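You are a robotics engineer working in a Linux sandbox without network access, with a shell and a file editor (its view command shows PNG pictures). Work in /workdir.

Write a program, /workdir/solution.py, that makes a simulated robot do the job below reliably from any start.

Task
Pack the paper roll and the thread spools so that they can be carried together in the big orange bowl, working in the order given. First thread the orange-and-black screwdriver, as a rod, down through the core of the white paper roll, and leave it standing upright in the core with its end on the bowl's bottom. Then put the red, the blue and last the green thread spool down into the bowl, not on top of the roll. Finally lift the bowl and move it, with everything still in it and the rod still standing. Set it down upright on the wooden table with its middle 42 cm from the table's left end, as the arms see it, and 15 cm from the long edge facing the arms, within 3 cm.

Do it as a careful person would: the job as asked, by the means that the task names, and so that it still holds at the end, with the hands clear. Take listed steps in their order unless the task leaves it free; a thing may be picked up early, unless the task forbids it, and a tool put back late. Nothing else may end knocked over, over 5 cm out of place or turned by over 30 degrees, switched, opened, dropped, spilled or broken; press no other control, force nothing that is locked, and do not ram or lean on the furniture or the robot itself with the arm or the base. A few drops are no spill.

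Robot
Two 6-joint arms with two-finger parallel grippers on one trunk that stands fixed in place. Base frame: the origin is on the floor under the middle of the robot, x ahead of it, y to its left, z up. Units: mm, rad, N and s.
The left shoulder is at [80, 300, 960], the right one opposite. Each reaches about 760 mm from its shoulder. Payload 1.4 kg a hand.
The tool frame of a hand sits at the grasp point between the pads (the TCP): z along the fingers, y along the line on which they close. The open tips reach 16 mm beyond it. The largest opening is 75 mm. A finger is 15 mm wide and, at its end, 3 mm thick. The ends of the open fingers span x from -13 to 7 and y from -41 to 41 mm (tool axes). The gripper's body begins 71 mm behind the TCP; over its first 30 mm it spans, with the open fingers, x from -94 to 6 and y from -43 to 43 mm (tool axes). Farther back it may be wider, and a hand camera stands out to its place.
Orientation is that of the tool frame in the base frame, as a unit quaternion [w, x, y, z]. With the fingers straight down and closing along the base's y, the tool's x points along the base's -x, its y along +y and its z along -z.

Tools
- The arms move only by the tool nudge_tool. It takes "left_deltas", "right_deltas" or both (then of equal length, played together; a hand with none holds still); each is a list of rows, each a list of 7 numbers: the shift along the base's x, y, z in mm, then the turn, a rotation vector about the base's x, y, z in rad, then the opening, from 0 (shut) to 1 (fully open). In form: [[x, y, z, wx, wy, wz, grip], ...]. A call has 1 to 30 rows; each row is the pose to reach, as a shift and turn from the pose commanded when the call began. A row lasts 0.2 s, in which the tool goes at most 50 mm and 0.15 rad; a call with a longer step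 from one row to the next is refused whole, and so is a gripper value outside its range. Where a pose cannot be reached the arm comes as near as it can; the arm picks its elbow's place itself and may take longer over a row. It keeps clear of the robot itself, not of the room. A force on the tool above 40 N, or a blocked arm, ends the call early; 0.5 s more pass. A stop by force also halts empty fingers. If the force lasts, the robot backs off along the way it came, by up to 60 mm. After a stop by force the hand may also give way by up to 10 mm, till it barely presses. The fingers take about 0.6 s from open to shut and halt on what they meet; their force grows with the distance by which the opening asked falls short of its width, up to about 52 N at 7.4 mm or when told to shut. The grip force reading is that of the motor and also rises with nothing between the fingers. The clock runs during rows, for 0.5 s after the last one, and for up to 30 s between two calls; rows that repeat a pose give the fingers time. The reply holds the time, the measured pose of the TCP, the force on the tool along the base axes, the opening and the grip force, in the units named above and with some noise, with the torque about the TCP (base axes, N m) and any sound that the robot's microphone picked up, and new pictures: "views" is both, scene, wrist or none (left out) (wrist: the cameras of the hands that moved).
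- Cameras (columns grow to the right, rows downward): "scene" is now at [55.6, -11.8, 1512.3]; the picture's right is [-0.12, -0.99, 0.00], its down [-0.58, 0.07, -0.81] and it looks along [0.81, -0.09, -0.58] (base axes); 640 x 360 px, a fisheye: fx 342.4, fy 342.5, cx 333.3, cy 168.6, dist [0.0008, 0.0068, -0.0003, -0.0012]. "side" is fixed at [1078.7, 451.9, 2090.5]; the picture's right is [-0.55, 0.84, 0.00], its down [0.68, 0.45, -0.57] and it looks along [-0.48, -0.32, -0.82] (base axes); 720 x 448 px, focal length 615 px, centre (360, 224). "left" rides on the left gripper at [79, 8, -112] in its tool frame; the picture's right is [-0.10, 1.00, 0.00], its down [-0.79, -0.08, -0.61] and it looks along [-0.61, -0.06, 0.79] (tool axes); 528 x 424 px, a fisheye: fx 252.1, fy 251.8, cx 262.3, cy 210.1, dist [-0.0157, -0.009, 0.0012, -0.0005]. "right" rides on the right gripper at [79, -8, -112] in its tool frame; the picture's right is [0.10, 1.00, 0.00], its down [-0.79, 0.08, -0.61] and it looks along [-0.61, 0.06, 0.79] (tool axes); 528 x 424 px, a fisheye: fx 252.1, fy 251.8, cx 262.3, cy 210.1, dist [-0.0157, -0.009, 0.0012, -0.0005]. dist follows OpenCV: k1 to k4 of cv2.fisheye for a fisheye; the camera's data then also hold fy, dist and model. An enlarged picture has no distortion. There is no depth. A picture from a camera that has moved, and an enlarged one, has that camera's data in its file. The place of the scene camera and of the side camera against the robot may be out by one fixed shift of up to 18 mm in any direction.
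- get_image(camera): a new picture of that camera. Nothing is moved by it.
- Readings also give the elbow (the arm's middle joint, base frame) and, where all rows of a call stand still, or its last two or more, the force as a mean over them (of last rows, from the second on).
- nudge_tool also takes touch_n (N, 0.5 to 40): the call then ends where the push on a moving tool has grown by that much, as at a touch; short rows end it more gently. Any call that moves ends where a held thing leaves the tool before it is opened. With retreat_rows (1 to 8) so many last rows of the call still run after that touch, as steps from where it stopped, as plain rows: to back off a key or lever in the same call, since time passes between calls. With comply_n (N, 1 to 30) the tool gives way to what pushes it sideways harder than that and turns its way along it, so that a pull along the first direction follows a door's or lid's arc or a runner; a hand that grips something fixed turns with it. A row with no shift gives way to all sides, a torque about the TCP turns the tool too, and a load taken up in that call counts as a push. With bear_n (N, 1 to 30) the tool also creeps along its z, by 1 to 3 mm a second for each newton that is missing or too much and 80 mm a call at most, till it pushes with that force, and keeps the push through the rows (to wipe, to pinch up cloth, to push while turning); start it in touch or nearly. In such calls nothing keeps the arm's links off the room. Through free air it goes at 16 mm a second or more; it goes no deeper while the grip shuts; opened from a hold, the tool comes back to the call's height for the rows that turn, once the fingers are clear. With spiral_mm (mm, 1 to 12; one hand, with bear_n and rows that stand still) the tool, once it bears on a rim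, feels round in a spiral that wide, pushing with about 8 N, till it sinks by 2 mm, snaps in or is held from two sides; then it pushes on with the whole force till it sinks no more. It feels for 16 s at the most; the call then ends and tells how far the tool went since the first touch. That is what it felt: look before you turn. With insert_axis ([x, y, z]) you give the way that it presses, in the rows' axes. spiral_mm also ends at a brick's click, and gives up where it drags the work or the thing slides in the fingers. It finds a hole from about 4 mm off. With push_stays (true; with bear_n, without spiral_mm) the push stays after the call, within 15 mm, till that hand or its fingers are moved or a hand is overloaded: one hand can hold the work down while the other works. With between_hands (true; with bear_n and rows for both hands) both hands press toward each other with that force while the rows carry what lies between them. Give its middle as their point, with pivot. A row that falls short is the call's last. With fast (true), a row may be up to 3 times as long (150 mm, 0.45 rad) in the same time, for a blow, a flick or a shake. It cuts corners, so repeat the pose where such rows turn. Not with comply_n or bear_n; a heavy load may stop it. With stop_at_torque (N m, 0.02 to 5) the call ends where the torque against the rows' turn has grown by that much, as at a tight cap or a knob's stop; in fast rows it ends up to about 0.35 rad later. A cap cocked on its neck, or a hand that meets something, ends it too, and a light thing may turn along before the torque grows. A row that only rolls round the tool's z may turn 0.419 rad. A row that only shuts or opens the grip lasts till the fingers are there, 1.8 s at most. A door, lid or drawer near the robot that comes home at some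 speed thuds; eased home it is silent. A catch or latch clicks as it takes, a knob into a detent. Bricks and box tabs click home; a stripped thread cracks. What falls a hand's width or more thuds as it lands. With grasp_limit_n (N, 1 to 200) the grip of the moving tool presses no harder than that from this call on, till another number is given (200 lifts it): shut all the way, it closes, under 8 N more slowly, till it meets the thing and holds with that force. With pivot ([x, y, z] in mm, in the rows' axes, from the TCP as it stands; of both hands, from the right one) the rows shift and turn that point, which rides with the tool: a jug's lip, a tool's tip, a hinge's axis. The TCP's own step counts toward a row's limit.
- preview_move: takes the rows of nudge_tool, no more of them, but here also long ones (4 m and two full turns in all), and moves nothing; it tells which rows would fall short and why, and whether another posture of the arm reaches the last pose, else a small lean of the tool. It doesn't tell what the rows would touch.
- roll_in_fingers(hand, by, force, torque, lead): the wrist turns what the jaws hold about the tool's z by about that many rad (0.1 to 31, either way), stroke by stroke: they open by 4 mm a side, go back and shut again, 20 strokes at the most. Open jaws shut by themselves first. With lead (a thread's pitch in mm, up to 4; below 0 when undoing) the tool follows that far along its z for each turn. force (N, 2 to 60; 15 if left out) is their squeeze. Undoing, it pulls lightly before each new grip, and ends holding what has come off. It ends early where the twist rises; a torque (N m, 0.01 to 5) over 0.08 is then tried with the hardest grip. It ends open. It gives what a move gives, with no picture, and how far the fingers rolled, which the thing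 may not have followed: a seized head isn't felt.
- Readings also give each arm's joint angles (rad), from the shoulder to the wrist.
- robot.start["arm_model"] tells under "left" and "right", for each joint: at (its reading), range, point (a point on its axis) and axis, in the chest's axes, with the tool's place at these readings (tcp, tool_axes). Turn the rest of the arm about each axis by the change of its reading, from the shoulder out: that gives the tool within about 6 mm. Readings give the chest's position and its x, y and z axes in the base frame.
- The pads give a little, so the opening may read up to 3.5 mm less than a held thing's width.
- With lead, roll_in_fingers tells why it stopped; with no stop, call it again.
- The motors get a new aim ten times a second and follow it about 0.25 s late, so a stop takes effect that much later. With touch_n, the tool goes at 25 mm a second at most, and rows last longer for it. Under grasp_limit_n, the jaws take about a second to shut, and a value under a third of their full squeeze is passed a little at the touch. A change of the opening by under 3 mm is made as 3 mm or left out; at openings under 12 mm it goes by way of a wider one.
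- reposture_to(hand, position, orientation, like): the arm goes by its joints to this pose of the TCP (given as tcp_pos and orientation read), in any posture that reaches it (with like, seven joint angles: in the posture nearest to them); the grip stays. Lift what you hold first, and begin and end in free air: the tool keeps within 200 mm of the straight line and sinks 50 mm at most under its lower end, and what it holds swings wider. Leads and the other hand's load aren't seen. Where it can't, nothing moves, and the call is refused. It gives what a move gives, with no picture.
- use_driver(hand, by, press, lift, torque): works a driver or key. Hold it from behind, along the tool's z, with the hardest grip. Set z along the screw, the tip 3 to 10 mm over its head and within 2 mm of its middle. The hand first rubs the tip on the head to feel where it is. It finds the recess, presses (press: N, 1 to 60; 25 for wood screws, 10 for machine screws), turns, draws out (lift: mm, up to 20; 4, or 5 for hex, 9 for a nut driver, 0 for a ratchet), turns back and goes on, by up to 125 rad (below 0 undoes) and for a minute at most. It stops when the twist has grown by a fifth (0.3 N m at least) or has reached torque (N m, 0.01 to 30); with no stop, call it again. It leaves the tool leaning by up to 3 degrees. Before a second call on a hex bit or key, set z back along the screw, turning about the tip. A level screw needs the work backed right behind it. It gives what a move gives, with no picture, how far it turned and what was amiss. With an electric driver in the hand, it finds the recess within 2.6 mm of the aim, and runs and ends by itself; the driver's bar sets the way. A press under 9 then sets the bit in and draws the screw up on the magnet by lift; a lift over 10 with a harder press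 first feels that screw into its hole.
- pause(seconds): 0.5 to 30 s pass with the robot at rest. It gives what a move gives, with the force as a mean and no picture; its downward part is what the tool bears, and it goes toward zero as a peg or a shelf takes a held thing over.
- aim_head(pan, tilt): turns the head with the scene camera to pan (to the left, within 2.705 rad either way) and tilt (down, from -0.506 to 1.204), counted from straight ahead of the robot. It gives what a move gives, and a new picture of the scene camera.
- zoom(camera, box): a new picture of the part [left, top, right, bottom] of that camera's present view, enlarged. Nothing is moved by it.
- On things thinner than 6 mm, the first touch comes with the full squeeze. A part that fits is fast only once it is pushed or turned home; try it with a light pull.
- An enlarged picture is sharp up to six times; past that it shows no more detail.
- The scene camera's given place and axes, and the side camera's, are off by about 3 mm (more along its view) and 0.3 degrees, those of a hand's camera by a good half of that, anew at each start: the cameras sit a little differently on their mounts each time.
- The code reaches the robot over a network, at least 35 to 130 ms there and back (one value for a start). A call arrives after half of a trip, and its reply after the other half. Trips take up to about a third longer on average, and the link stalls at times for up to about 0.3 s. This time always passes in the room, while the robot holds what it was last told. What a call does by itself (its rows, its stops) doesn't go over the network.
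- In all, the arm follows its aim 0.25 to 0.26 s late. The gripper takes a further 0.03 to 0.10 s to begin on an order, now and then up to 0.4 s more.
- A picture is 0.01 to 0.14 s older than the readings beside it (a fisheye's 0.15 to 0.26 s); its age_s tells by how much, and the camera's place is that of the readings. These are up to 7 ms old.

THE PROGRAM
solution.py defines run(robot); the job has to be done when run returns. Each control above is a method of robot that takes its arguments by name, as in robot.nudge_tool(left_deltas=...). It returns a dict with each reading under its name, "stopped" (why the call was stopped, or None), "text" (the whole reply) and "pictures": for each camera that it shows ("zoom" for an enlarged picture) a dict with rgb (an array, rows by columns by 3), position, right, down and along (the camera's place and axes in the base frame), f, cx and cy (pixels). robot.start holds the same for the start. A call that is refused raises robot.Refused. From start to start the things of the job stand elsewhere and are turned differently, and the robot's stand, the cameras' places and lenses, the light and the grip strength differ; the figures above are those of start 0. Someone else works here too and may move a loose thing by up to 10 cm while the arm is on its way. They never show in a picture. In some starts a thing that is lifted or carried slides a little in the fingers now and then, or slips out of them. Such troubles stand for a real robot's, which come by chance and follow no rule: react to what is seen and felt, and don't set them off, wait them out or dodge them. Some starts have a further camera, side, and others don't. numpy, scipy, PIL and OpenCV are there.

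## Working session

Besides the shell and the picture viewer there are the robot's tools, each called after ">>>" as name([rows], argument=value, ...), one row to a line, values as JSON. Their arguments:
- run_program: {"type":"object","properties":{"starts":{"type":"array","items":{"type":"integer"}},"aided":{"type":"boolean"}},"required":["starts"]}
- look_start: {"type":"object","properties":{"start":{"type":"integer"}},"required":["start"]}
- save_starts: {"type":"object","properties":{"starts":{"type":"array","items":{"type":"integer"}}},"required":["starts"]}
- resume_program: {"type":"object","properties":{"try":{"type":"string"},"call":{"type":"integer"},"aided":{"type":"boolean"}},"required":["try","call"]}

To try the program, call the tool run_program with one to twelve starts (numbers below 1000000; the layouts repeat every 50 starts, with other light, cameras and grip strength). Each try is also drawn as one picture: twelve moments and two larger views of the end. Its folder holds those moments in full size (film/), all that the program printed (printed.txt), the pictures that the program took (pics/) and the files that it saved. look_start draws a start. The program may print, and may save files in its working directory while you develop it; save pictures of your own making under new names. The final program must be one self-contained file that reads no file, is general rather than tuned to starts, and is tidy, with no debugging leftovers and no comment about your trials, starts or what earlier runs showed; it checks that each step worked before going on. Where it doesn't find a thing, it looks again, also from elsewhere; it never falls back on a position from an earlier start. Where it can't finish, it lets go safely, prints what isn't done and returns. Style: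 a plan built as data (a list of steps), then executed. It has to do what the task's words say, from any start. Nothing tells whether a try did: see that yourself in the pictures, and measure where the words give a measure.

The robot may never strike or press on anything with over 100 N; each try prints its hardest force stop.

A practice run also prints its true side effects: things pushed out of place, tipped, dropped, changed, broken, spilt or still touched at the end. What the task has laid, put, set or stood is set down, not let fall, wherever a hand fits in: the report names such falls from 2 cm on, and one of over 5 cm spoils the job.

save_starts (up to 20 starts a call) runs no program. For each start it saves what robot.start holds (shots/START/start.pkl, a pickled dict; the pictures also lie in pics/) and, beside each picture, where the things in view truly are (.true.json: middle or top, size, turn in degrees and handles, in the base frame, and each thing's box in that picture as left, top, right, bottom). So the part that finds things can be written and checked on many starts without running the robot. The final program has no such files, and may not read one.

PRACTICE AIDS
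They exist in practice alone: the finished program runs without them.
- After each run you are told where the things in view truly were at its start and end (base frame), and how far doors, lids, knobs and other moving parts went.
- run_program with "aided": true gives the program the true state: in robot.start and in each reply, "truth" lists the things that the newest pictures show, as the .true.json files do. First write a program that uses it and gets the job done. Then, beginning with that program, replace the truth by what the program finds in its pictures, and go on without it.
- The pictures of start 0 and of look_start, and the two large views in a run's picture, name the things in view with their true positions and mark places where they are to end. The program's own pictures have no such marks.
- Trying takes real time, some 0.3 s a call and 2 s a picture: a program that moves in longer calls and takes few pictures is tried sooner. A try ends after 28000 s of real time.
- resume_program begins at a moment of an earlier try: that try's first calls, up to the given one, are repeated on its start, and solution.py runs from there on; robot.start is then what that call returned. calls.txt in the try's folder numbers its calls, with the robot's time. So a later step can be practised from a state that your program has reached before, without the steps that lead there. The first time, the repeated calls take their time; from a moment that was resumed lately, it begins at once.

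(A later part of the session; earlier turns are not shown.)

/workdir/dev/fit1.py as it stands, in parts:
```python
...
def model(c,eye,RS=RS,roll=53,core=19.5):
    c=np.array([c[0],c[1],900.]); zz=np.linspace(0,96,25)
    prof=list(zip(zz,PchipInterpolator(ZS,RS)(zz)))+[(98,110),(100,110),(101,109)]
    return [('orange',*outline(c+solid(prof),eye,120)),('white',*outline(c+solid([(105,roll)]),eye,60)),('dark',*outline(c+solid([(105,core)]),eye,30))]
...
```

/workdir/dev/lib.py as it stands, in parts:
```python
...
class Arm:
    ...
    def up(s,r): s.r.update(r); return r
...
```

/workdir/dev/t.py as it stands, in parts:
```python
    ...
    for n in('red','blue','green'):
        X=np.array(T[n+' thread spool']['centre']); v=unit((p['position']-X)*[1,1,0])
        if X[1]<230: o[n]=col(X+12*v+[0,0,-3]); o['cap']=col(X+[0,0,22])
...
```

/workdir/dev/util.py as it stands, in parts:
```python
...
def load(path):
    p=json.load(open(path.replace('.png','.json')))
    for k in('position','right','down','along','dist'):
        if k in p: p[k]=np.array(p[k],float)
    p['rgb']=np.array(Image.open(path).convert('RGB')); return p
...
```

```bash
cd /workdir; python3 -c "
import json
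for s in range(40):
    T={t['name']:t for f in ('scene','left','right') for t in json.load(open(f'shots/{s}/pics/000_{f}.true.json'))['things']}
    e=T.get('table edge',{}).get('top')
    if not e: continue
    g=lambda n:(int(T[n]['centre'][0]-e[0]+120),int(e[1]+950-T[n]['centre'][1])) if n in T else None
    print(s,int(e[0]-120),int(e[1]+950),'bowl',g('plastic bowl'),'rod',g('cross screwdriver'),T.get('cross screwdriver',{}).get('yaw'),[g(c+' thread spool') for c in ('red','blue','green')])
"
```

```text
0 365 500 bowl (135, 496) rod (154, 706) 174.0 [(221, 76), (227, 297), (21, 311)]
1 415 450 bowl (196, 550) rod (137, 763) 170.0 [(246, 193), (89, 391), (26, 214)]
2 365 550 bowl (135, 616) rod (204, 867) -83.0 [(91, 241), (191, 281), (109, 388)]
3 365 500 bowl (135, 580) rod (117, 879) 151.0 [(89, 337), (181, 314), (35, 155)]
4 365 500 bowl (212, 550) rod (71, 776) -14.0 [(317, 130), (66, 266), (56, 349)]
5 365 450 bowl (135, 511) rod (87, 765) -62.0 [(123, 328), (224, 325), (36, 267)]
6 415 450 bowl (135, 599) rod (73, 778) 176.0 [(100, 223), (148, 283), (94, 173)]
7 365 500 bowl (203, 550) rod (218, 757) 4.0 [(177, 236), (281, 382), (115, 375)]
8 415 500 bowl (135, 498) rod (126, 818) -149.0 [(233, 74), (137, 342), (157, 98)]
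9 415 500 bowl (135, 615) rod (113, 840) 66.0 [(91, 382), (149, 436), (29, 408)]
10 365 500 bowl (135, 581) rod (109, 849) -125.0 [(126, 203), (77, 316), (20, 204)]
11 415 550 bowl (135, 598) rod (49, 862) 105.0 [(237, 173), (69, 419), (118, 300)]
12 365 400 bowl (168, 550) rod (112, 784) -132.0 [(293, 163), (105, 313), (148, 194)]
13 415 500 bowl (135, 597) rod (173, 895) 78.0 [(201, 380), (134, 266), (115, 342)]
14 365 550 bowl (135, 578) rod (108, 800) 149.0 [(139, 250), (152, 329), (10, 368)]
15 365 400 bowl (135, 500) rod (77, 719) -177.0 [(218, 147), (168, 260), (109, 237)]
16 465 600 bowl (135, 612) rod (22, 893) 85.0 [(154, 293), (99, 454), (26, 367)]
17 365 450 bowl (135, 606) rod (86, 924) -97.0 [(204, 175), (161, 245), (52, 372)]
18 365 500 bowl (135, 591) rod (138, 845) -98.0 [(178, 322), (59, 301), (36, 348)]
19 415 550 bowl (135, 615) rod (163, 893) -17.0 [(212, 388), (63, 245), (19, 431)]
20 365 400 bowl (135, 514) rod (116, 744) 88.0 [(113, 97), (199, 294), (181, 187)]
21 365 500 bowl (135, 599) rod (130, 767) 3.0 [(253, 196), (205, 368), (115, 275)]
22 365 500 bowl (135, 506) rod (174, 676) -5.0 [(208, 93), (129, 160), (38, 316)]
23 415 450 bowl (135, 520) rod (143, 761) 151.0 [(231, 72), (178, 361), (71, 362)]
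24 365 400 bowl (135, 583) rod (126, 766) -164.0 [(232, 369), (146, 327), (32, 147)]
25 315 550 bowl (209, 550) rod (234, 766) 157.0 [(234, 186), (228, 372), (222, 257)]
26 415 450 bowl (135, 601) rod (61, 817) 142.0 [(200, 387), (31, 372), (56, 212)]
27 365 500 bowl (201, 550) rod (109, 829) -108.0 [(190, 306), (306, 321), (69, 352)]
28 415 550 bowl (164, 550) rod (127, 792) -159.0 [(156, 201), (261, 358), (82, 199)]
29 365 450 bowl (200, 550) rod (72, 765) 33.0 [(255, 333), (148, 269), (80, 285)]
30 415 500 bowl (135, 589) rod (143, 815) -151.0 [(234, 140), (31, 252), (104, 312)]
31 415 450 bowl (166, 550) rod (172, 808) 163.0 [(196, 289), (262, 368), (89, 142)]
32 415 550 bowl (135, 513) rod (172, 681) 16.0 [(253, 123), (191, 283), (90, 351)]
33 365 500 bowl (135, 591) rod (129, 891) -82.0 [(204, 213), (58, 340), (53, 415)]
34 415 550 bowl (179, 550) rod (144, 801) -134.0 [(165, 160), (177, 409), (139, 238)]
35 415 450 bowl (135, 527) rod (150, 787) -135.0 [(217, 183), (165, 279), (55, 254)]
36 415 450 bowl (135, 596) rod (142, 927) -9.0 [(138, 243), (45, 405), (28, 198)]
37 415 450 bowl (135, 497) rod (126, 763) -105.0 [(144, 179), (97, 351), (73, 174)]
38 415 500 bowl (135, 618) rod (103, 943) -60.0 [(205, 220), (203, 294), (29, 461)]
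39 365 500 bowl (135, 491) rod (70, 738) -173.0 [(149, 167), (148, 286), (87, 326)]
```

View /workdir/runs/006_start16/pics/000_scene.png

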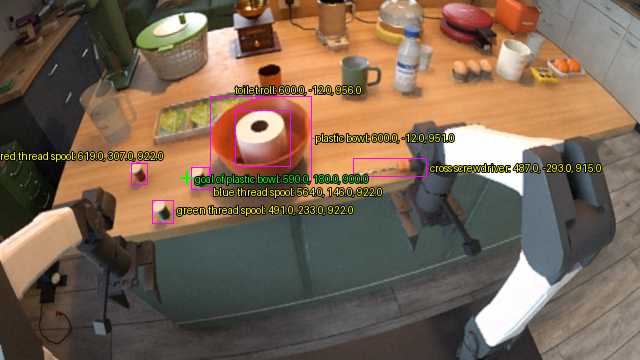

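```bash
cd /workdir; cp -r src src_v0; python3 -c "import scipy,numpy,cv2,sys; print(scipy.__version__,numpy.__version__,cv2.__version__,sys.version)"
cat > src/a_base.py <<'E'
"""Pack the roll and the spools in the bowl, then carry the bowl to its place.

Everything is measured in the frame of the scene camera. Each arm is tied to
that frame by pictures from its own camera, since its readings are off by some
degrees. Lengths are in mm, angles in rad, forces in N.
"""
import itertools
from dataclasses import dataclass

import cv2
import numpy as np
from scipy import linalg, ndimage
from scipy.sparse.csgraph import dijkstra
from scipy.spatial.transform import Rotation

# ---------------------------------------------------------------- the job

PLAN = [
    {"do": "survey", "with": {}, "says": "find the table and the bowl"},
    {"do": "thread_rod", "with": {}, "says": "stand the screwdriver in the roll's core"},
    {"do": "pack_spool", "with": {"colour": "red"}, "says": "put the red spool into the bowl"},
    {"do": "pack_spool", "with": {"colour": "blue"}, "says": "put the blue spool into the bowl"},
    {"do": "pack_spool", "with": {"colour": "green"}, "says": "put the green spool into the bowl"},
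    {"do": "carry_bowl", "with": {"from_left_end": 420.0, "from_front_edge": 150.0},
     "says": "carry the bowl to its place"},
]
ATTEMPTS = 6


class Trouble(Exception):
    """A step did not go as it should."""


# ---------------------------------------------------------------- geometry

X, Y, UP = np.eye(3)


def norm(v):
    return np.linalg.norm(v, axis=-1)


def unit(v):
    v = np.asarray(v, float)
    return v / np.maximum(norm(v), 1e-9)[..., None]


def flat(v):
    return np.asarray(v, float) * (1, 1, 0)


def times(amount, vector):
    return np.asarray(amount, float)[..., None] * vector


def heading(angle):
    return times(np.cos(angle), X) + times(np.sin(angle), Y)


def bearing(v):
    return np.arctan2(v[..., 1], v[..., 0])


def wrap(angle):
    return (angle + np.pi) % (2 * np.pi) - np.pi


def ramp(value, low, high):
    return np.clip((value - low) / (high - low), 0, 1)


def turn(axis, angle=1.0):
    """Rotation matrix (or a stack of them) about an axis, or of a rotation vector."""
    vector = times(angle, axis)
    return Rotation.from_rotvec(vector.reshape(-1, 3)).as_matrix().reshape(vector.shape + (3,))


def transposed(matrix):
    return np.swapaxes(matrix, -1, -2)


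def apply(matrix, v):
    return (matrix @ np.asarray(v, float)[..., None])[..., 0]


def axes_along(z, x=(0.83, 0.47, 0.31)):
    """A frame with its z along z and its x as near to x as that allows."""
    z = unit(z)
    y = unit(np.cross(z, x))
    return np.stack(np.broadcast_arrays(np.cross(y, z), y, z), -1)


def combinations(*ranges):
    """One array for each range, together running through all their combinations."""
    return np.array(list(itertools.product(*ranges)), float).T


def all_round(count):
    return np.arange(count) * 2 * np.pi / count


class Pose:
    """A frame or a stack of frames; a @ b is b, given within a, as seen from outside a."""

    def __init__(self, position, axes=np.eye(3)):
        stack = np.broadcast_shapes(np.shape(position)[:-1], np.shape(axes)[:-2])
        self.position = np.broadcast_to(np.asarray(position, float), stack + (3,))
        self.axes = np.broadcast_to(axes, stack + (3, 3))

    def __matmul__(self, other):
        return Pose(self.position + apply(self.axes, other.position), self.axes @ other.axes)

    def __add__(self, shift):
        return Pose(self.position + shift, self.axes)

    def __getitem__(self, index):
        return Pose(self.position[index], self.axes[index])

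    @property
    def inverse(self):
        return Pose(-apply(transposed(self.axes), self.position), transposed(self.axes))

    @property
    def axis(self):
        return self.axes[..., 2]

    @property
    def lean(self):
        return np.arccos(np.minimum(abs(self.axis[..., 2]), 1))

    def at(self, distance):
        return self.position + times(distance, self.axis)

    def carry(self, points):
        return self.position[..., None, :] + points @ transposed(self.axes)

    def local(self, points):
        return (points - self.position) @ self.axes

    def nudged(self, change):
        """Shifted and turned by six numbers along the outer axes."""
        return Pose(self.position + change[..., :3], turn(change[..., 3:]) @ self.axes)

    def change_to(self, other):
        turned = Rotation.from_matrix(other.axes @ transposed(self.axes)).as_rotvec()
        return np.concatenate([other.position - self.position, turned], -1)


def solid(profile, count=48):
    """Points on a body of revolution about z, given as (height, radius) rows."""
    ring = heading(all_round(count))
    return np.concatenate([radius * ring + height * UP for height, radius in profile])


class Shape:
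    """The room that a body of revolution takes, from the corners of its half section."""
    PIXEL, BORDER = 0.5, 80.0

    def __init__(self, section):
        section = np.asarray(section, float)
        self.origin = np.array([section[:, 0].min() - self.BORDER, 0])
        corners = np.rint((section - self.origin) / self.PIXEL).astype(np.int32)
        mask = np.zeros(corners.max(0) + int(self.BORDER / self.PIXEL), np.uint8)
        inside = cv2.fillPoly(mask, [corners[:, ::-1].copy()], 1) > 0
        self.field = self.PIXEL * (ndimage.distance_transform_edt(~inside)
                                   - ndimage.distance_transform_edt(inside))
        self.skin = solid(section[section[:, 1] > 0], 8)

    def distance(self, points):
        section = np.stack([points[..., 2], norm(points[..., :2])], -1)
        pixels = np.clip((section - self.origin) / self.PIXEL + 0.5, 0,
                         np.array(self.field.shape) - 1).astype(int)
        return self.field[pixels[..., 0], pixels[..., 1]]


# ---------------------------------------------------------------- the things

TABLE_ABOUT = 900.0     # where the search for the table's top begins
TABLE_THICK = 40.0

# The bowl and the roll as (height, radius); heights count from the bowl's foot.
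BOWL_OUTSIDE = np.array([
    (0, 51.5), (5, 64.5), (12, 72), (17, 78), (22, 83.5), (28, 88.7), (35, 93.4), (42, 96.1),
    (50, 98.1), (70, 101.8), (96, 107.2), (98, 110), (100, 110), (101, 109)])
BOWL_INSIDE = np.array([
    (101, 105), (96, 103.2), (70, 97.8), (50, 94), (42, 91.8), (35, 88.5), (28, 83),
    (20, 75), (12, 65), (7, 52)])
BOWL_FLOOR, RIM_HEIGHT, RIM_RADIUS = 7.0, 101.0, 110.0
ROLL_TOP, ROLL_RADIUS, CORE_RADIUS = 105.0, 53.0, 19.5

# The screwdriver as (distance toward its butt, radius), from where the fingers take it.
ROD_TIP, ROD_END = -160.0, 45.0
ROD_SHAFT = np.array([(distance, 3.0) for distance in np.linspace(ROD_TIP, -58, 8)])
ROD_BIT = np.array([(ROD_TIP, 1.5), (-155, 3), (-143, 3)])
ROD_KNOB = np.array([(-58, 7), (-55, 11.5), (-49, 13.5), (-28, 13.3)])
ROD_GRIP = np.array([(-28, 13.3), (-13, 15.4), (5, 16.5), (20, 16.5), (34, 16.3)])
ROD_BUTT = np.array([(40, 14.5), (ROD_END, 9.5)])
ROD_REST = 15.5         # height of the handle's middle when it lies on the table
ROD_DROOP = 0.05        # it then slopes down to its tip

SPOOL_HALF, SPOOL_BODY_HALF = 22.0, 18.0
SPOOL_RADIUS, SPOOL_BODY_RADIUS = 15.0, 12.6
# The threads' log(red / green) and log(blue / green), less those of the table.
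THREADS = {"red": (0.70, 0.10), "blue": (-0.25, 0.52), "green": (-0.40, -0.02)}

SHAPES = {
    "bowl": Shape([(0, 0), *BOWL_OUTSIDE, *BOWL_INSIDE, (BOWL_FLOOR, 0)]),
    "roll": Shape([(BOWL_FLOOR, CORE_RADIUS), (BOWL_FLOOR, ROLL_RADIUS),
                   (ROLL_TOP, ROLL_RADIUS), (ROLL_TOP, CORE_RADIUS)]),
    "screwdriver": Shape([(ROD_TIP, 0), *ROD_SHAFT, *ROD_KNOB, *ROD_GRIP, *ROD_BUTT, (ROD_END, 0)]),
    **dict.fromkeys(THREADS, Shape([
        (-SPOOL_HALF, 0), (-SPOOL_HALF, SPOOL_RADIUS), (0, SPOOL_RADIUS),
        (SPOOL_HALF, SPOOL_RADIUS), (SPOOL_HALF, 0)])),
}


E
cat > src/b_vision.py <<'E'
# ---------------------------------------------------------------- pictures

class View:
    """A picture with its camera."""

    def __init__(self, picture):
        self.camera = Pose(picture["position"],
                           np.array([picture[k] for k in ("right", "down", "along")], float).T)
        self.focal = np.array([picture["f"], picture.get("fy", picture["f"])])
        self.centre = np.array([picture["cx"], picture["cy"]])
        self.fisheye = picture["dist"] if picture.get("model") == "fisheye" else None
        self.size = np.array(picture["rgb"].shape[1::-1])
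        self.rgb = cv2.GaussianBlur(picture["rgb"].astype(np.float32), (0, 0), 0.7)
        red, green, blue = np.moveaxis(self.rgb, -1, 0)
        white = (green + blue) / max(np.percentile(green + blue, 90), 1)
        self.maps = {
            "orange": np.log((red + 12) / (green + 12)),
            "grey": np.log((blue + 12) / (red + 12)),
            "dark": -np.log(green + 40),
            "pale": np.log(blue + 40),
            "white": white,
            "black": -white,
        }

    def taken_from(self, camera):
        other = object.__new__(View)
        other.__dict__.update(self.__dict__, camera=camera)
        return other

    @property
    def eye(self):
        return self.camera.position

    def project(self, points):
        local = self.camera.local(points)
        if self.fisheye is None:
            return self.centre + self.focal * local[..., :2] / np.maximum(local[..., 2:], 1e-3)
        angle = np.arctan2(norm(local[..., :2]), local[..., 2])
        bent = angle * np.polyval([*self.fisheye[::-1], 1], np.minimum(angle, 1.6) ** 2)
        return self.centre + self.focal * times(bent, unit(local[..., :2]))

    def shows(self, pixels, border=3):
        return ((pixels > border) & (pixels < self.size - border)).all(-1)

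    def pixels_per_mm(self, point):
        return self.focal[0] / norm(point - self.eye)

    @staticmethod
    def sample(image, pixels):
        rows = (pixels.reshape(-1, pixels.shape[-2], 2) - 0.5).astype(np.float32)
        values = cv2.remap(image, rows, None, cv2.INTER_LINEAR, borderMode=cv2.BORDER_REPLICATE)
        return values.reshape(pixels.shape[:-1] + image.shape[2:])

    def tints(self, points):
        """log(red / green), log(blue / green) and log(green) at points of the room."""
        red, green, blue = np.moveaxis(np.log(self.sample(self.rgb, self.project(points)) + 8), -1, 0)
        return np.stack([red - green, blue - green, green], -1)


def plane_grid(x_range, y_range, height, step):
    x, y = np.meshgrid(np.arange(*x_range, step), np.arange(*y_range, step), indexing="ij")
    return np.stack([x, y, np.full_like(x, height)], -1)


# An edge is (map, points, outward normals): the map is higher inside it than outside.
# The functions below give them in the thing's own frame, for an eye in that frame.

def outline(profile, eye, count):
    """Evenly spaced points on the silhouette of a convex body of revolution."""
    points = solid(profile)
    local = (points - eye) @ axes_along(points.mean(0) - eye)
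    image = local[:, :2] / local[:, 2:]
    hull = cv2.convexHull(image.astype(np.float32), returnPoints=False)[:, 0]
    hull = np.r_[hull, hull[0]]
    run = np.r_[0, np.cumsum(norm(np.diff(image[hull], axis=0)))]
    wanted = (np.arange(count) + 0.5) * run[-1] / count
    side = np.searchsorted(run, wanted) - 1
    start, stop = points[hull[side]], points[hull[side + 1]]
    rim = start + times((wanted - run[side]) / (run[side + 1] - run[side]), stop - start)
    normals = unit(np.cross(stop - start, rim - eye))
    return rim, times(np.sign(((rim - points.mean(0)) * normals).sum(1)), normals)


def flanks(profile, eye, count):
    """The two long sides of a body of revolution."""
    heights = np.linspace(profile[0][0] + 2, profile[-1][0] - 2, count)
    radii = np.interp(heights, *np.transpose(profile))
    side = unit(np.cross(UP, eye))
    points = np.concatenate([times(heights, UP) + times(sign * radii, side) for sign in (1, -1)])
    return points, np.repeat([side, -side], count, axis=0)


def front_arc(height, radius, outward, eye, count, width=1.0):
    """The part of a ring round the axis that faces the eye."""
    radial = heading(bearing(eye) + np.linspace(-width, width, count))
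    points = height * UP + radius * radial
    normals = unit(np.cross(np.cross(UP, radial), points - eye))
    return points, times(np.sign(outward * normals[:, 2]), normals)


def roll_edges(eye):
    return [("white", *outline([(ROLL_TOP, ROLL_RADIUS)], eye, 60)),
            ("black", *outline([(ROLL_TOP, CORE_RADIUS)], eye, 24))]


def bowl_edges(eye):
    return [("orange", *outline(BOWL_OUTSIDE, eye, 130))]


def spool_edges(eye):
    body = [(5 - SPOOL_BODY_HALF, SPOOL_BODY_RADIUS), (SPOOL_BODY_HALF - 5, SPOOL_BODY_RADIUS)]
    edges = [("dark", *flanks(body, eye, 8))]
    for end in (1, -1):
        radius = SPOOL_RADIUS if end * eye[2] > SPOOL_BODY_HALF else SPOOL_BODY_RADIUS
        edges.append(("dark", *front_arc(end * SPOOL_BODY_HALF, radius, end, eye, 8, 0.8)))
    cap = [(np.copysign(h, eye[2]), SPOOL_RADIUS) for h in (SPOOL_BODY_HALF, SPOOL_HALF)]
    return edges + [("pale", *outline(cap, eye, 16))]


def rod_edges(eye):
    return [("grey", *flanks(ROD_GRIP, eye, 14)),
            ("orange", *flanks(ROD_KNOB[1:], eye, 5)),
            ("grey", *front_arc(*ROD_GRIP[0], -1, eye, 8)),
            ("grey", *front_arc(*ROD_GRIP[-1], 1, eye, 8)),
            ("dark", *outline(ROD_BIT, eye, 12))]


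def placed_edges(edges, pose, view):
    return [(name, pose.carry(points), normals @ pose.axes.T)
            for name, points, normals in edges(pose.local(view.eye))]


def edge_pixels(view, points, normals):
    pixels = view.project(points)
    return pixels, unit(view.project(points + 0.3 * normals) - pixels)


def best_shift(view, edges, reach, steps=14, cap=0.3):
    """The shift of the edges in the picture (pixels) that suits it best, and its score."""
    line = np.linspace(-reach, reach, 2 * steps + 1)
    shifts = combinations(line, line).T[:, None]
    gap = max(1.4 * reach / steps, 1.5)
    contrasts = []
    for name, points, normals in edges:
        pixels, outward = edge_pixels(view, points, normals)
        inside, outside = (view.sample(view.maps[name], pixels + shifts + side * gap * outward)
                           for side in (-1, 1))
        contrasts.append(np.clip(inside - outside, -cap, cap) * view.shows(pixels + shifts))
    scores = np.concatenate(contrasts, 1).mean(1) / cap
    return shifts[scores.argmax(), 0], scores.max()


def snap(view, edges, reach):
    """For each edge point the picture's own edge near it, as (point, pixel, normal, found)."""
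    blur = max(1.0, reach / 8)
    offsets = np.arange(-reach - 3 * blur, reach + 3 * blur, 0.5)
    weights = np.exp(-0.5 * (offsets / reach) ** 2) * (abs(offsets) <= reach)
    matches = []
    for name, points, normals in edges:
        pixels, outward = edge_pixels(view, points, normals)
        across = view.sample(view.maps[name], pixels[:, None] + times(offsets, outward[:, None]))
        drop = -2 * blur * ndimage.gaussian_filter1d(across, 2 * blur, axis=1, order=1)
        peak = np.clip((drop * weights).argmax(1), 1, len(offsets) - 2)
        before, top, after = (drop[np.arange(len(peak)), peak + k] for k in (-1, 0, 1))
        fine = np.clip(0.5 * (before - after) / np.minimum(before - 2 * top + after, -1e-9), -1, 1)
        found = pixels + times(offsets[peak] + 0.5 * fine, outward)
        matches.append((points, found, outward, (top > 0.02) & view.shows(found)))
    return [np.concatenate(column) for column in zip(*matches)]


def solve(residual, x, mean, information, scale, noise):
    """Robust least squares with a Gaussian prior; gives the estimate and its information."""
    for _ in range(3):
        r = residual(x)
        jacobian = np.stack([residual(x + step) - r for step in 1e-4 * np.eye(len(x))], 1) / 1e-4
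        weighted = jacobian.T / (1 + (r / scale) ** 2) / noise ** 2
        total = weighted @ jacobian + information
        x = x - np.linalg.solve(total, weighted @ r + information @ (x - mean))
    return x, total


def fit_edges(model, edges, mean, covariance, reach, noise=1.5):
    """Fit a model, which turns numbers into a view and a thing's pose, to the picture's edges.

    reach (mm) is how far off the edges may be at first. Gives the numbers, their covariance
    and the share of the edge points that the picture bears out.
    """
    information = np.linalg.inv(covariance)

    def pixels(x, points):
        view, pose = model(x)
        return view.project(pose.carry(points))

    view, pose = model(mean)
    placed = placed_edges(edges, pose, view)
    points = np.concatenate([edge[1] for edge in placed])
    scale = view.pixels_per_mm(points.mean(0))
    own, wanted = pose.local(points), view.project(points) + best_shift(view, placed, reach * scale)[0]
    x, total = solve(lambda x: (pixels(x, own) - wanted).ravel(),
                     mean, mean, information, 1e3, 4 * scale)

    def residual(x):
        return ((pixels(x, own) - found) * outward).sum(1)

    fine = max(2.5, 1.2 * scale)
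    for band in (max(reach * scale / 3, 2 * fine), max(reach * scale / 6, 1.5 * fine), fine, fine):
        view, pose = model(x)
        points, found, outward, good = snap(view, placed_edges(edges, pose, view), band)
        own, found, outward = pose.local(points[good]), found[good], outward[good]
        x, total = solve(residual, x, mean, information, band / 4, noise * max(scale, 1))
    return x, np.linalg.inv(total), (abs(residual(x)) < 0.55 * fine).sum() / len(good)


def spread(shift, turned=0.0):
    """The covariance of a pose that may be off by so much along and about the axes."""
    return np.diag((np.r_[np.broadcast_to(shift, 3), np.broadcast_to(turned, 3)] + 1e-4) ** 2)


def fit_thing(view, pose, edges, covariance, reach):
    """The thing's pose as the picture shows it, and how well the picture bears it out."""
    x, _, support = fit_edges(lambda x: (view, pose.nudged(x)), edges, np.zeros(6), covariance, reach)
    return pose.nudged(x), support


# ---------------------------------------------------------------- finding things

@dataclass
class Table:
    corner: np.ndarray      # of the top, where the front edge meets the left end
    inward: np.ndarray      # from the front edge
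    rightward: np.ndarray   # from the left end

    @property
    def height(self):
        return self.corner[2]

    def inset(self, points):
        """How far points lie inside the front edge and the left end."""
        return np.minimum((points - self.corner) @ self.inward,
                          (points - self.corner) @ self.rightward)

    def grid(self, above, step, depth=430):
        return plane_grid((self.corner[0] - 10, self.corner[0] + depth),
                          (-800.0, self.corner[1]), self.height + above, step)

    def tint(self, view):
        points = self.grid(0, 12, 280)
        tints = view.tints(points)[view.shows(view.project(points))]
        return np.median(tints, 0) if len(tints) else np.zeros(3)


def peaks(score, count, apart):
    """Indices of the highest local maxima."""
    where = np.argwhere(score == ndimage.maximum_filter(score, apart))
    return [tuple(i) for i in where[np.argsort(-score[tuple(where.T)])[:count]]]


def bowl_candidates(view, height):
    """Where a big orange patch suggests the bowl's foot."""
    grid = plane_grid((250.0, 900.0), (-600.0, 600.0), height + 65, 5)
    orange = view.tints(grid)[..., 0]
    orange = ramp(orange - np.median(orange), 0.15, 0.35) * view.shows(view.project(grid))
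    return [Pose(grid[i] - 65 * UP) for i in peaks(ndimage.gaussian_filter(orange, 14), 2, 21)]


def filled_bowl_edges(roll_offset=np.zeros(3)):
    def edges(eye):
        return bowl_edges(eye) + [(name, points + roll_offset, normals)
                                  for name, points, normals in roll_edges(eye - roll_offset)]
    return edges


def strongest_border(view, starts, along, outward, depths):
    """The straight edge of the wood beyond starts: a point on it, its normal and its strength.

    depths are how far below the top the borders lie that show at this edge.
    """
    distances = np.arange(0.0, 900.0, 2.0)
    slopes = np.linspace(-0.1, 0.1, 41)
    shifts = np.rint(np.multiply.outer(slopes, (starts - starts.mean(0)) @ along) / 2).astype(int)
    columns = np.clip(shifts[..., None] + np.arange(len(distances)), 0, len(distances) - 1)
    scores = 1.0
    for depth in depths:
        points = starts[:, None] + times(distances, outward) - depth * UP
        change = ndimage.gaussian_filter1d(view.tints(points), 1.2, axis=1, order=1)
        drop = np.clip(-change[..., 0], 0, None) + 0.3 * abs(change[..., 2])
        drop = np.minimum(drop, 0.05) * view.shows(view.project(points))
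        scores = scores * drop[np.arange(len(starts))[:, None], columns].mean(1) ** (1 / len(depths))
    best = scores.max(0)
    first = np.argmax(best > 0.75 * best.max())
    nearest = first + best[first:first + 8].argmax()
    slope = slopes[scores[:, nearest].argmax()]
    return starts.mean(0) + distances[nearest] * outward, unit(outward - slope * along), best[nearest]


def find_table(view, foot):
    """The table's corner, from its front edge before the bowl and its left end beside it."""
    starts = foot + times(np.arange(-400.0, 300.0, 10.0), Y) - 60 * X
    front, forward, front_score = strongest_border(view, starts, Y, -X, (0, TABLE_THICK))
    starts = front + times(np.arange(15.0, 260.0, 5.0), X) + (foot[1] + 200 - front[1]) * Y
    left, _, left_score = strongest_border(view, starts, X, Y, (0,))
    leftward = np.cross(forward, UP)
    corner = front + ((left - front) @ leftward) * leftward
    return Table(corner, -forward, -leftward), min(front_score, left_score)


def in_sight(view, bowl, points):
    """Which points are in the picture and not hidden by the bowl."""
    rim = view.project(bowl.carry(solid(BOWL_OUTSIDE + (0, 3))))
    hull = cv2.convexHull(np.clip(rim, -5000, 5000).astype(np.int32))
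    mask = cv2.fillConvexPoly(np.zeros(view.size[::-1], np.uint8), hull, 1)
    pixels = view.project(points)
    return (view.sample(mask, pixels) == 0) & view.shows(pixels)


def lying_rod(place, direction, height):
    """The screwdriver on the table, with its handle at place and its butt toward direction."""
    return Pose(flat(place) + (height + ROD_REST) * UP,
                axes_along(heading(direction) + ROD_DROOP * UP, UP))


def rod_candidates(view, table, bowl):
    """Where a dark grip, an orange knob and a thin shaft line up."""
    step = 3.0
    grid = table.grid(ROD_REST, step)
    tint = view.tints(grid) - table.tint(view)
    light = tint[..., 2] - ndimage.median_filter(tint[..., 2], 9)
    maps = {
        "grip": ramp(-tint[..., 2], 0.2, 0.6) * ramp(tint[..., 1] - tint[..., 0], 0.05, 0.25),
        "knob": ramp(tint[..., 0], 0.04, 0.2),
        "thin": ramp(abs(light), 0.03, 0.25),
    }
    # Stripes along the screwdriver: map, from, to, nearest to and farthest from its axis, weight.
    stripes = [("grip", -25, 30, 0, 9, 1.0), ("grip", -30, 35, 27, 33, -0.7),
               ("knob", -52, -33, 0, 8, 0.7), ("knob", -55, -30, 24, 30, -0.7),
               ("knob", 37, 45, 0, 8, 0.2),
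               ("thin", -160, -70, 0, 4, 0.8), ("thin", -160, -70, 14, 20, -0.8)]
    seen = in_sight(view, bowl, grid)
    offsets = plane_grid((-165.0, 166.0), (-165.0, 166.0), 0.0, step)
    directions = all_round(72)
    scores = np.zeros((len(directions), *grid.shape[:2]), np.float32)
    for score, direction in zip(scores, directions):
        along, across = offsets @ heading(direction), abs(offsets @ heading(direction + np.pi / 2))
        for name, image in maps.items():
            masks = [(weight, (along >= a) & (along <= b) & (across >= c) & (across <= d))
                     for part, a, b, c, d, weight in stripes if part == name]
            kernel = sum(weight * mask / mask.sum() for weight, mask in masks)
            score += cv2.filter2D(image * seen, -1, kernel, borderType=cv2.BORDER_CONSTANT)
    best = scores.max(0)
    return [lying_rod(grid[i], directions[scores[:, i[0], i[1]].argmax()], table.height)
            for i in peaks(best, 3, 15) if best[i] > 0.6]


def find_rod(view, table, bowl):
    """The screwdriver lying on the table, or None."""
    for guess in rod_candidates(view, table, bowl):
        rod, support = fit_thing(view, guess, rod_edges, spread((20, 20, 1), (0, 0, 0.15)), 12)
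        if support > 0.33:
            return rod
    return None


def thread_colour(view, spool, table):
    """The name of the thread's colour, or None where it is no thread."""
    eye = spool.local(view.eye)
    points = np.concatenate([front_arc(h, SPOOL_BODY_RADIUS, 1, eye, 5, 0.7)[0] for h in (-6, 0, 4)])
    tint = np.median(view.tints(spool.carry(points)), 0) - table.tint(view)
    name = min(THREADS, key=lambda colour: norm(tint[:2] - THREADS[colour]))
    return name if norm(tint[:2] - THREADS[name]) < 0.5 and tint[2] < -0.25 else None


def spool_candidates(view, table, bowl, colour):
    """Small dark patches of about that colour."""
    grid = table.grid(SPOOL_RADIUS + 3, 3.0)
    tint = view.tints(grid) - table.tint(view)
    distances = {name: norm(tint[..., :2] - mean) for name, mean in THREADS.items()}
    like = ramp(-tint[..., 2], 0.2, 0.7) * ramp(-distances[colour], -0.55, -0.25)
    like *= distances[colour] <= np.min(list(distances.values()), 0)
    score = ndimage.gaussian_filter(like, 2) - 1.5 * ndimage.gaussian_filter(like, 8)
    score[~in_sight(view, bowl, grid)] = 0
    return [grid[i] for i in peaks(score, 5, 11) if score[i] > 0.1]


def fit_spool(view, near, height):
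    """The spool near a point, standing or lying, and how well the picture bears it out."""
    ray = unit(near - view.eye)

    def guess(above, axis):
        return Pose(near + ray * (height + above - near[2]) / ray[2], axes_along(axis))

    def score(spool):
        return best_shift(view, placed_edges(spool_edges, spool, view),
                          14 * view.pixels_per_mm(near), steps=10, cap=0.4)[1]

    lying = max((guess(SPOOL_RADIUS, heading(a)) for a in all_round(24)[:12]), key=score)
    fits = [fit_thing(view, guess(SPOOL_HALF, UP), spool_edges, spread((20, 20, 1)), 14),
            fit_thing(view, lying, spool_edges, spread((20, 20, 1), (0, 0, 0.3)), 14)]
    return max(fits, key=lambda fit: fit[1])


def find_spool(view, table, bowl, colour):
    """The spool of that colour on the table, or None."""
    fits = [fit_spool(view, near, table.height) for near in spool_candidates(view, table, bowl, colour)]
    fits = [(spool, support) for spool, support in fits
            if support > 0.6 and thread_colour(view, spool, table) == colour]
    return max(fits, key=lambda fit: fit[1])[0] if fits else None


E
cat > dev/tv.py <<'E'
import sys,pickle,json,glob,time
exec(open('src/a_base.py').read()+open('src/b_vision.py').read())
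np.set_printoptions(precision=1,suppress=True,linewidth=190)
for s in (0,2,3,5,8,14,16,20,24,27,31,33):
    t0=time.time()
    T,log=pickle.load(open(f'runs/005_start{s}/log.pkl','rb')); Z={t:View(list(r['pictures'].values())[0]) for t,_,r in log[:9]}
    v=Z['head']; c=bowl_candidates(v,TABLE_ABOUT)[0]; b,su=fit_thing(v,c,filled_bowl_edges(),spread((100,100,20)),40); b,su2=fit_thing(Z['plastic bowl'],b,filled_bowl_edges(),spread((100,100,20)),8)
    d=b.position-np.array(T['plastic bowl']['centre'])+[0,0,51]
    tab,sc=find_table(v,b.position); e=json.load(open(f'shots/{s}/pics/000_scene.true.json'))['things']; e=[t for t in e if t['name']=='table edge']+[T.get('table edge')]; e=e[0]['top']
    print(s,'bowl',d,round(su,2),round(su2,2),'corner',tab.corner-d-[e[0]-120,e[1]+950,900],np.degrees(bearing(tab.inward)).round(1),round(float(sc),3),end=' ')
    r=find_rod(Z['R'],tab,b)
    t=T['cross screwdriver']; print('rod',None if r is None else (r.at(-58)-d-t['centre'],np.degrees(wrap(bearing(-r.axis)-np.radians(t['yaw']))).round(1)))
    for n in THREADS:
        tr=np.array(T[n+' thread spool']['centre']); sp=find_spool(Z['L'],tab,b,n)
        print('   ',n,None if sp is None else (sp.position-d-tr,round(float(sp.lean),1)),end='')
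    print(' t',round(time.time()-t0,1))
E
python3 dev/tv.py
```

```text
1.16.1 2.3.5 4.12.0 3.13.15 (main, Aug  5 2026, 12:25:43) [GCC 15.3.0]
0 bowl [1.1 4.9 3.4] 0.97 0.74 corner [-7.8 -0.7  0. ] 0.3 0.04 rod (array([-3.7, -0.4, -2.6]), np.float64(-0.5))
    red (array([-1.4,  2.3, -0.1]), 0.0)    blue (array([ 0.1,  1.7, -0. ]), 0.0)    green (array([-0.9,  1.2, -0. ]), 0.0) t 1.7
2 bowl [14.7 -2.2 -1.4] 0.92 0.6 corner [-6.4  1.3  0. ] 0.3 0.036 rod (array([-1. , -3.6, -2.4]), np.float64(-0.1))
    red (array([-2.2,  2.5, -0.1]), 0.0)    blue (array([-1.6,  2.8, -0. ]), 0.0)    green (array([-1.3,  1.7, -0. ]), 0.0) t 1.6
3 bowl [ 6.7 -2.6  2.9] 0.98 0.7 corner [-7.  2. -0.] 0.0 0.046 rod (array([-3.9, -0.3, -2.5]), np.float64(-1.0))
    red (array([-0.5,  1.8, -0. ]), 0.0)    blue (array([-0.1,  1.9, -0. ]), 0.0)    green (array([-1.3,  3.3, -0. ]), 0.0) t 1.5
5 bowl [-0.1  9.3  1.1] 0.87 0.7 corner [-7.8  0.3  0. ] 0.3 0.038 rod (array([-3.7, -3.3, -2.4]), np.float64(1.3))
    red (array([ 0.6,  0.3, -0. ]), 0.0)    blue (array([ 0.8,  0.3, -0. ]), 0.0)    green (array([ 0.3,  0.6, -0. ]), 0.0) t 1.4
8 bowl [4.4 6.2 5.1] 1.0 0.8 corner [-7. -2. -0.] 0.0 0.046 rod (array([-8.2, -1.7, -2.5]), np.float64(-2.1))
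    red (array([ 0.6,  1. , -0.1]), 0.0)    blue (array([0.8, 0.5, 0. ]), 0.0)    green (array([ 0.4,  1.1, -0. ]), 0.0) t 1.5
14 bowl [10.8 -0.1  1.4] 0.99 0.71 corner [-3.8  2.7 -0. ] -0.3 0.034 rod (array([-5.3,  0.6, -2.6]), np.float64(-1.1))
    red (array([ 1.7,  2.5, -0. ]), 0.0)    blue (array([ 1.5,  1.6, -0. ]), 0.0)    green (array([ 0.3,  1.8, -0. ]), 0.0) t 1.6
16 bowl [0.6 3.  1.5] 0.92 0.74 corner [-8.3 -6.7  0. ] 0.3 0.042 rod (array([-1.7,  1.5, -2.5]), np.float64(0.3))
    red (array([-0.7,  0. , -0. ]), 0.0)    blue (array([-0.3,  0.6, -0. ]), 0.0)    green (array([-0.3,  0.8,  0. ]), 0.0) t 1.6
20 bowl [6.5 1.6 1.6] 0.97 0.74 corner [-3.  2.  0.] 0.0 0.03 rod (array([-3.2,  2.8, -2.4]), np.float64(0.3))
    red (array([ 1.5,  2.8, -0. ]), 0.0)    blue (array([ 0.9,  1.1, -0. ]), 0.0)    green (array([ 1.2,  2. , -0. ]), 0.0) t 1.6
24 bowl [-4.5 -0.4  5.3] 0.79 0.62 corner [-1.  1. -0.] 0.0 0.032 rod (array([-8.4,  1.5, -2.5]), np.float64(-2.1))
    red (array([ 0.3,  0.6, -0. ]), 0.0)    blue (array([ 0. ,  0.5, -0. ]), 0.0)    green (array([-0.,  1., -0.]), 0.0) t 1.6
27 bowl [-7.8 -9.5  7.5] 0.95 0.73 corner [-8.  -2.7  0. ] 0.3 0.049 rod (array([-1.9, -6.5, -2.6]), np.float64(-0.1))
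    red (array([-1.6,  0.7, -0. ]), 0.0)    blue (array([-1.6,  0.8, -0. ]), 0.0)    green (array([-1.2,  0.4,  0. ]), 0.0) t 1.4
31 bowl [-1.6 -3.5  3.6] 0.91 0.81 corner [-6.  2. -0.] 0.0 0.047 rod (array([-6.6,  3.5, -2.5]), np.float64(-0.0))
    red (array([ 1. ,  1.5, -0. ]), 0.0)    blue (array([1.9, 1. , 0. ]), 0.0)    green (array([-0.1,  2.5, -0. ]), 0.0) t 1.4
33 bowl [-5.4  0.6  3.9] 0.97 0.7 corner [-11.5   1.6   0. ] 0.6 0.033 rod (array([-1.2, -6. , -2.4]), np.float64(0.3))
    red (array([-1.3,  3.5, -0. ]), 0.0)    blue (array([-1.7,  2.1, -0. ]), 0.0)    green (array([-1.4,  1.3, -0. ]), 0.0) t 1.5
```

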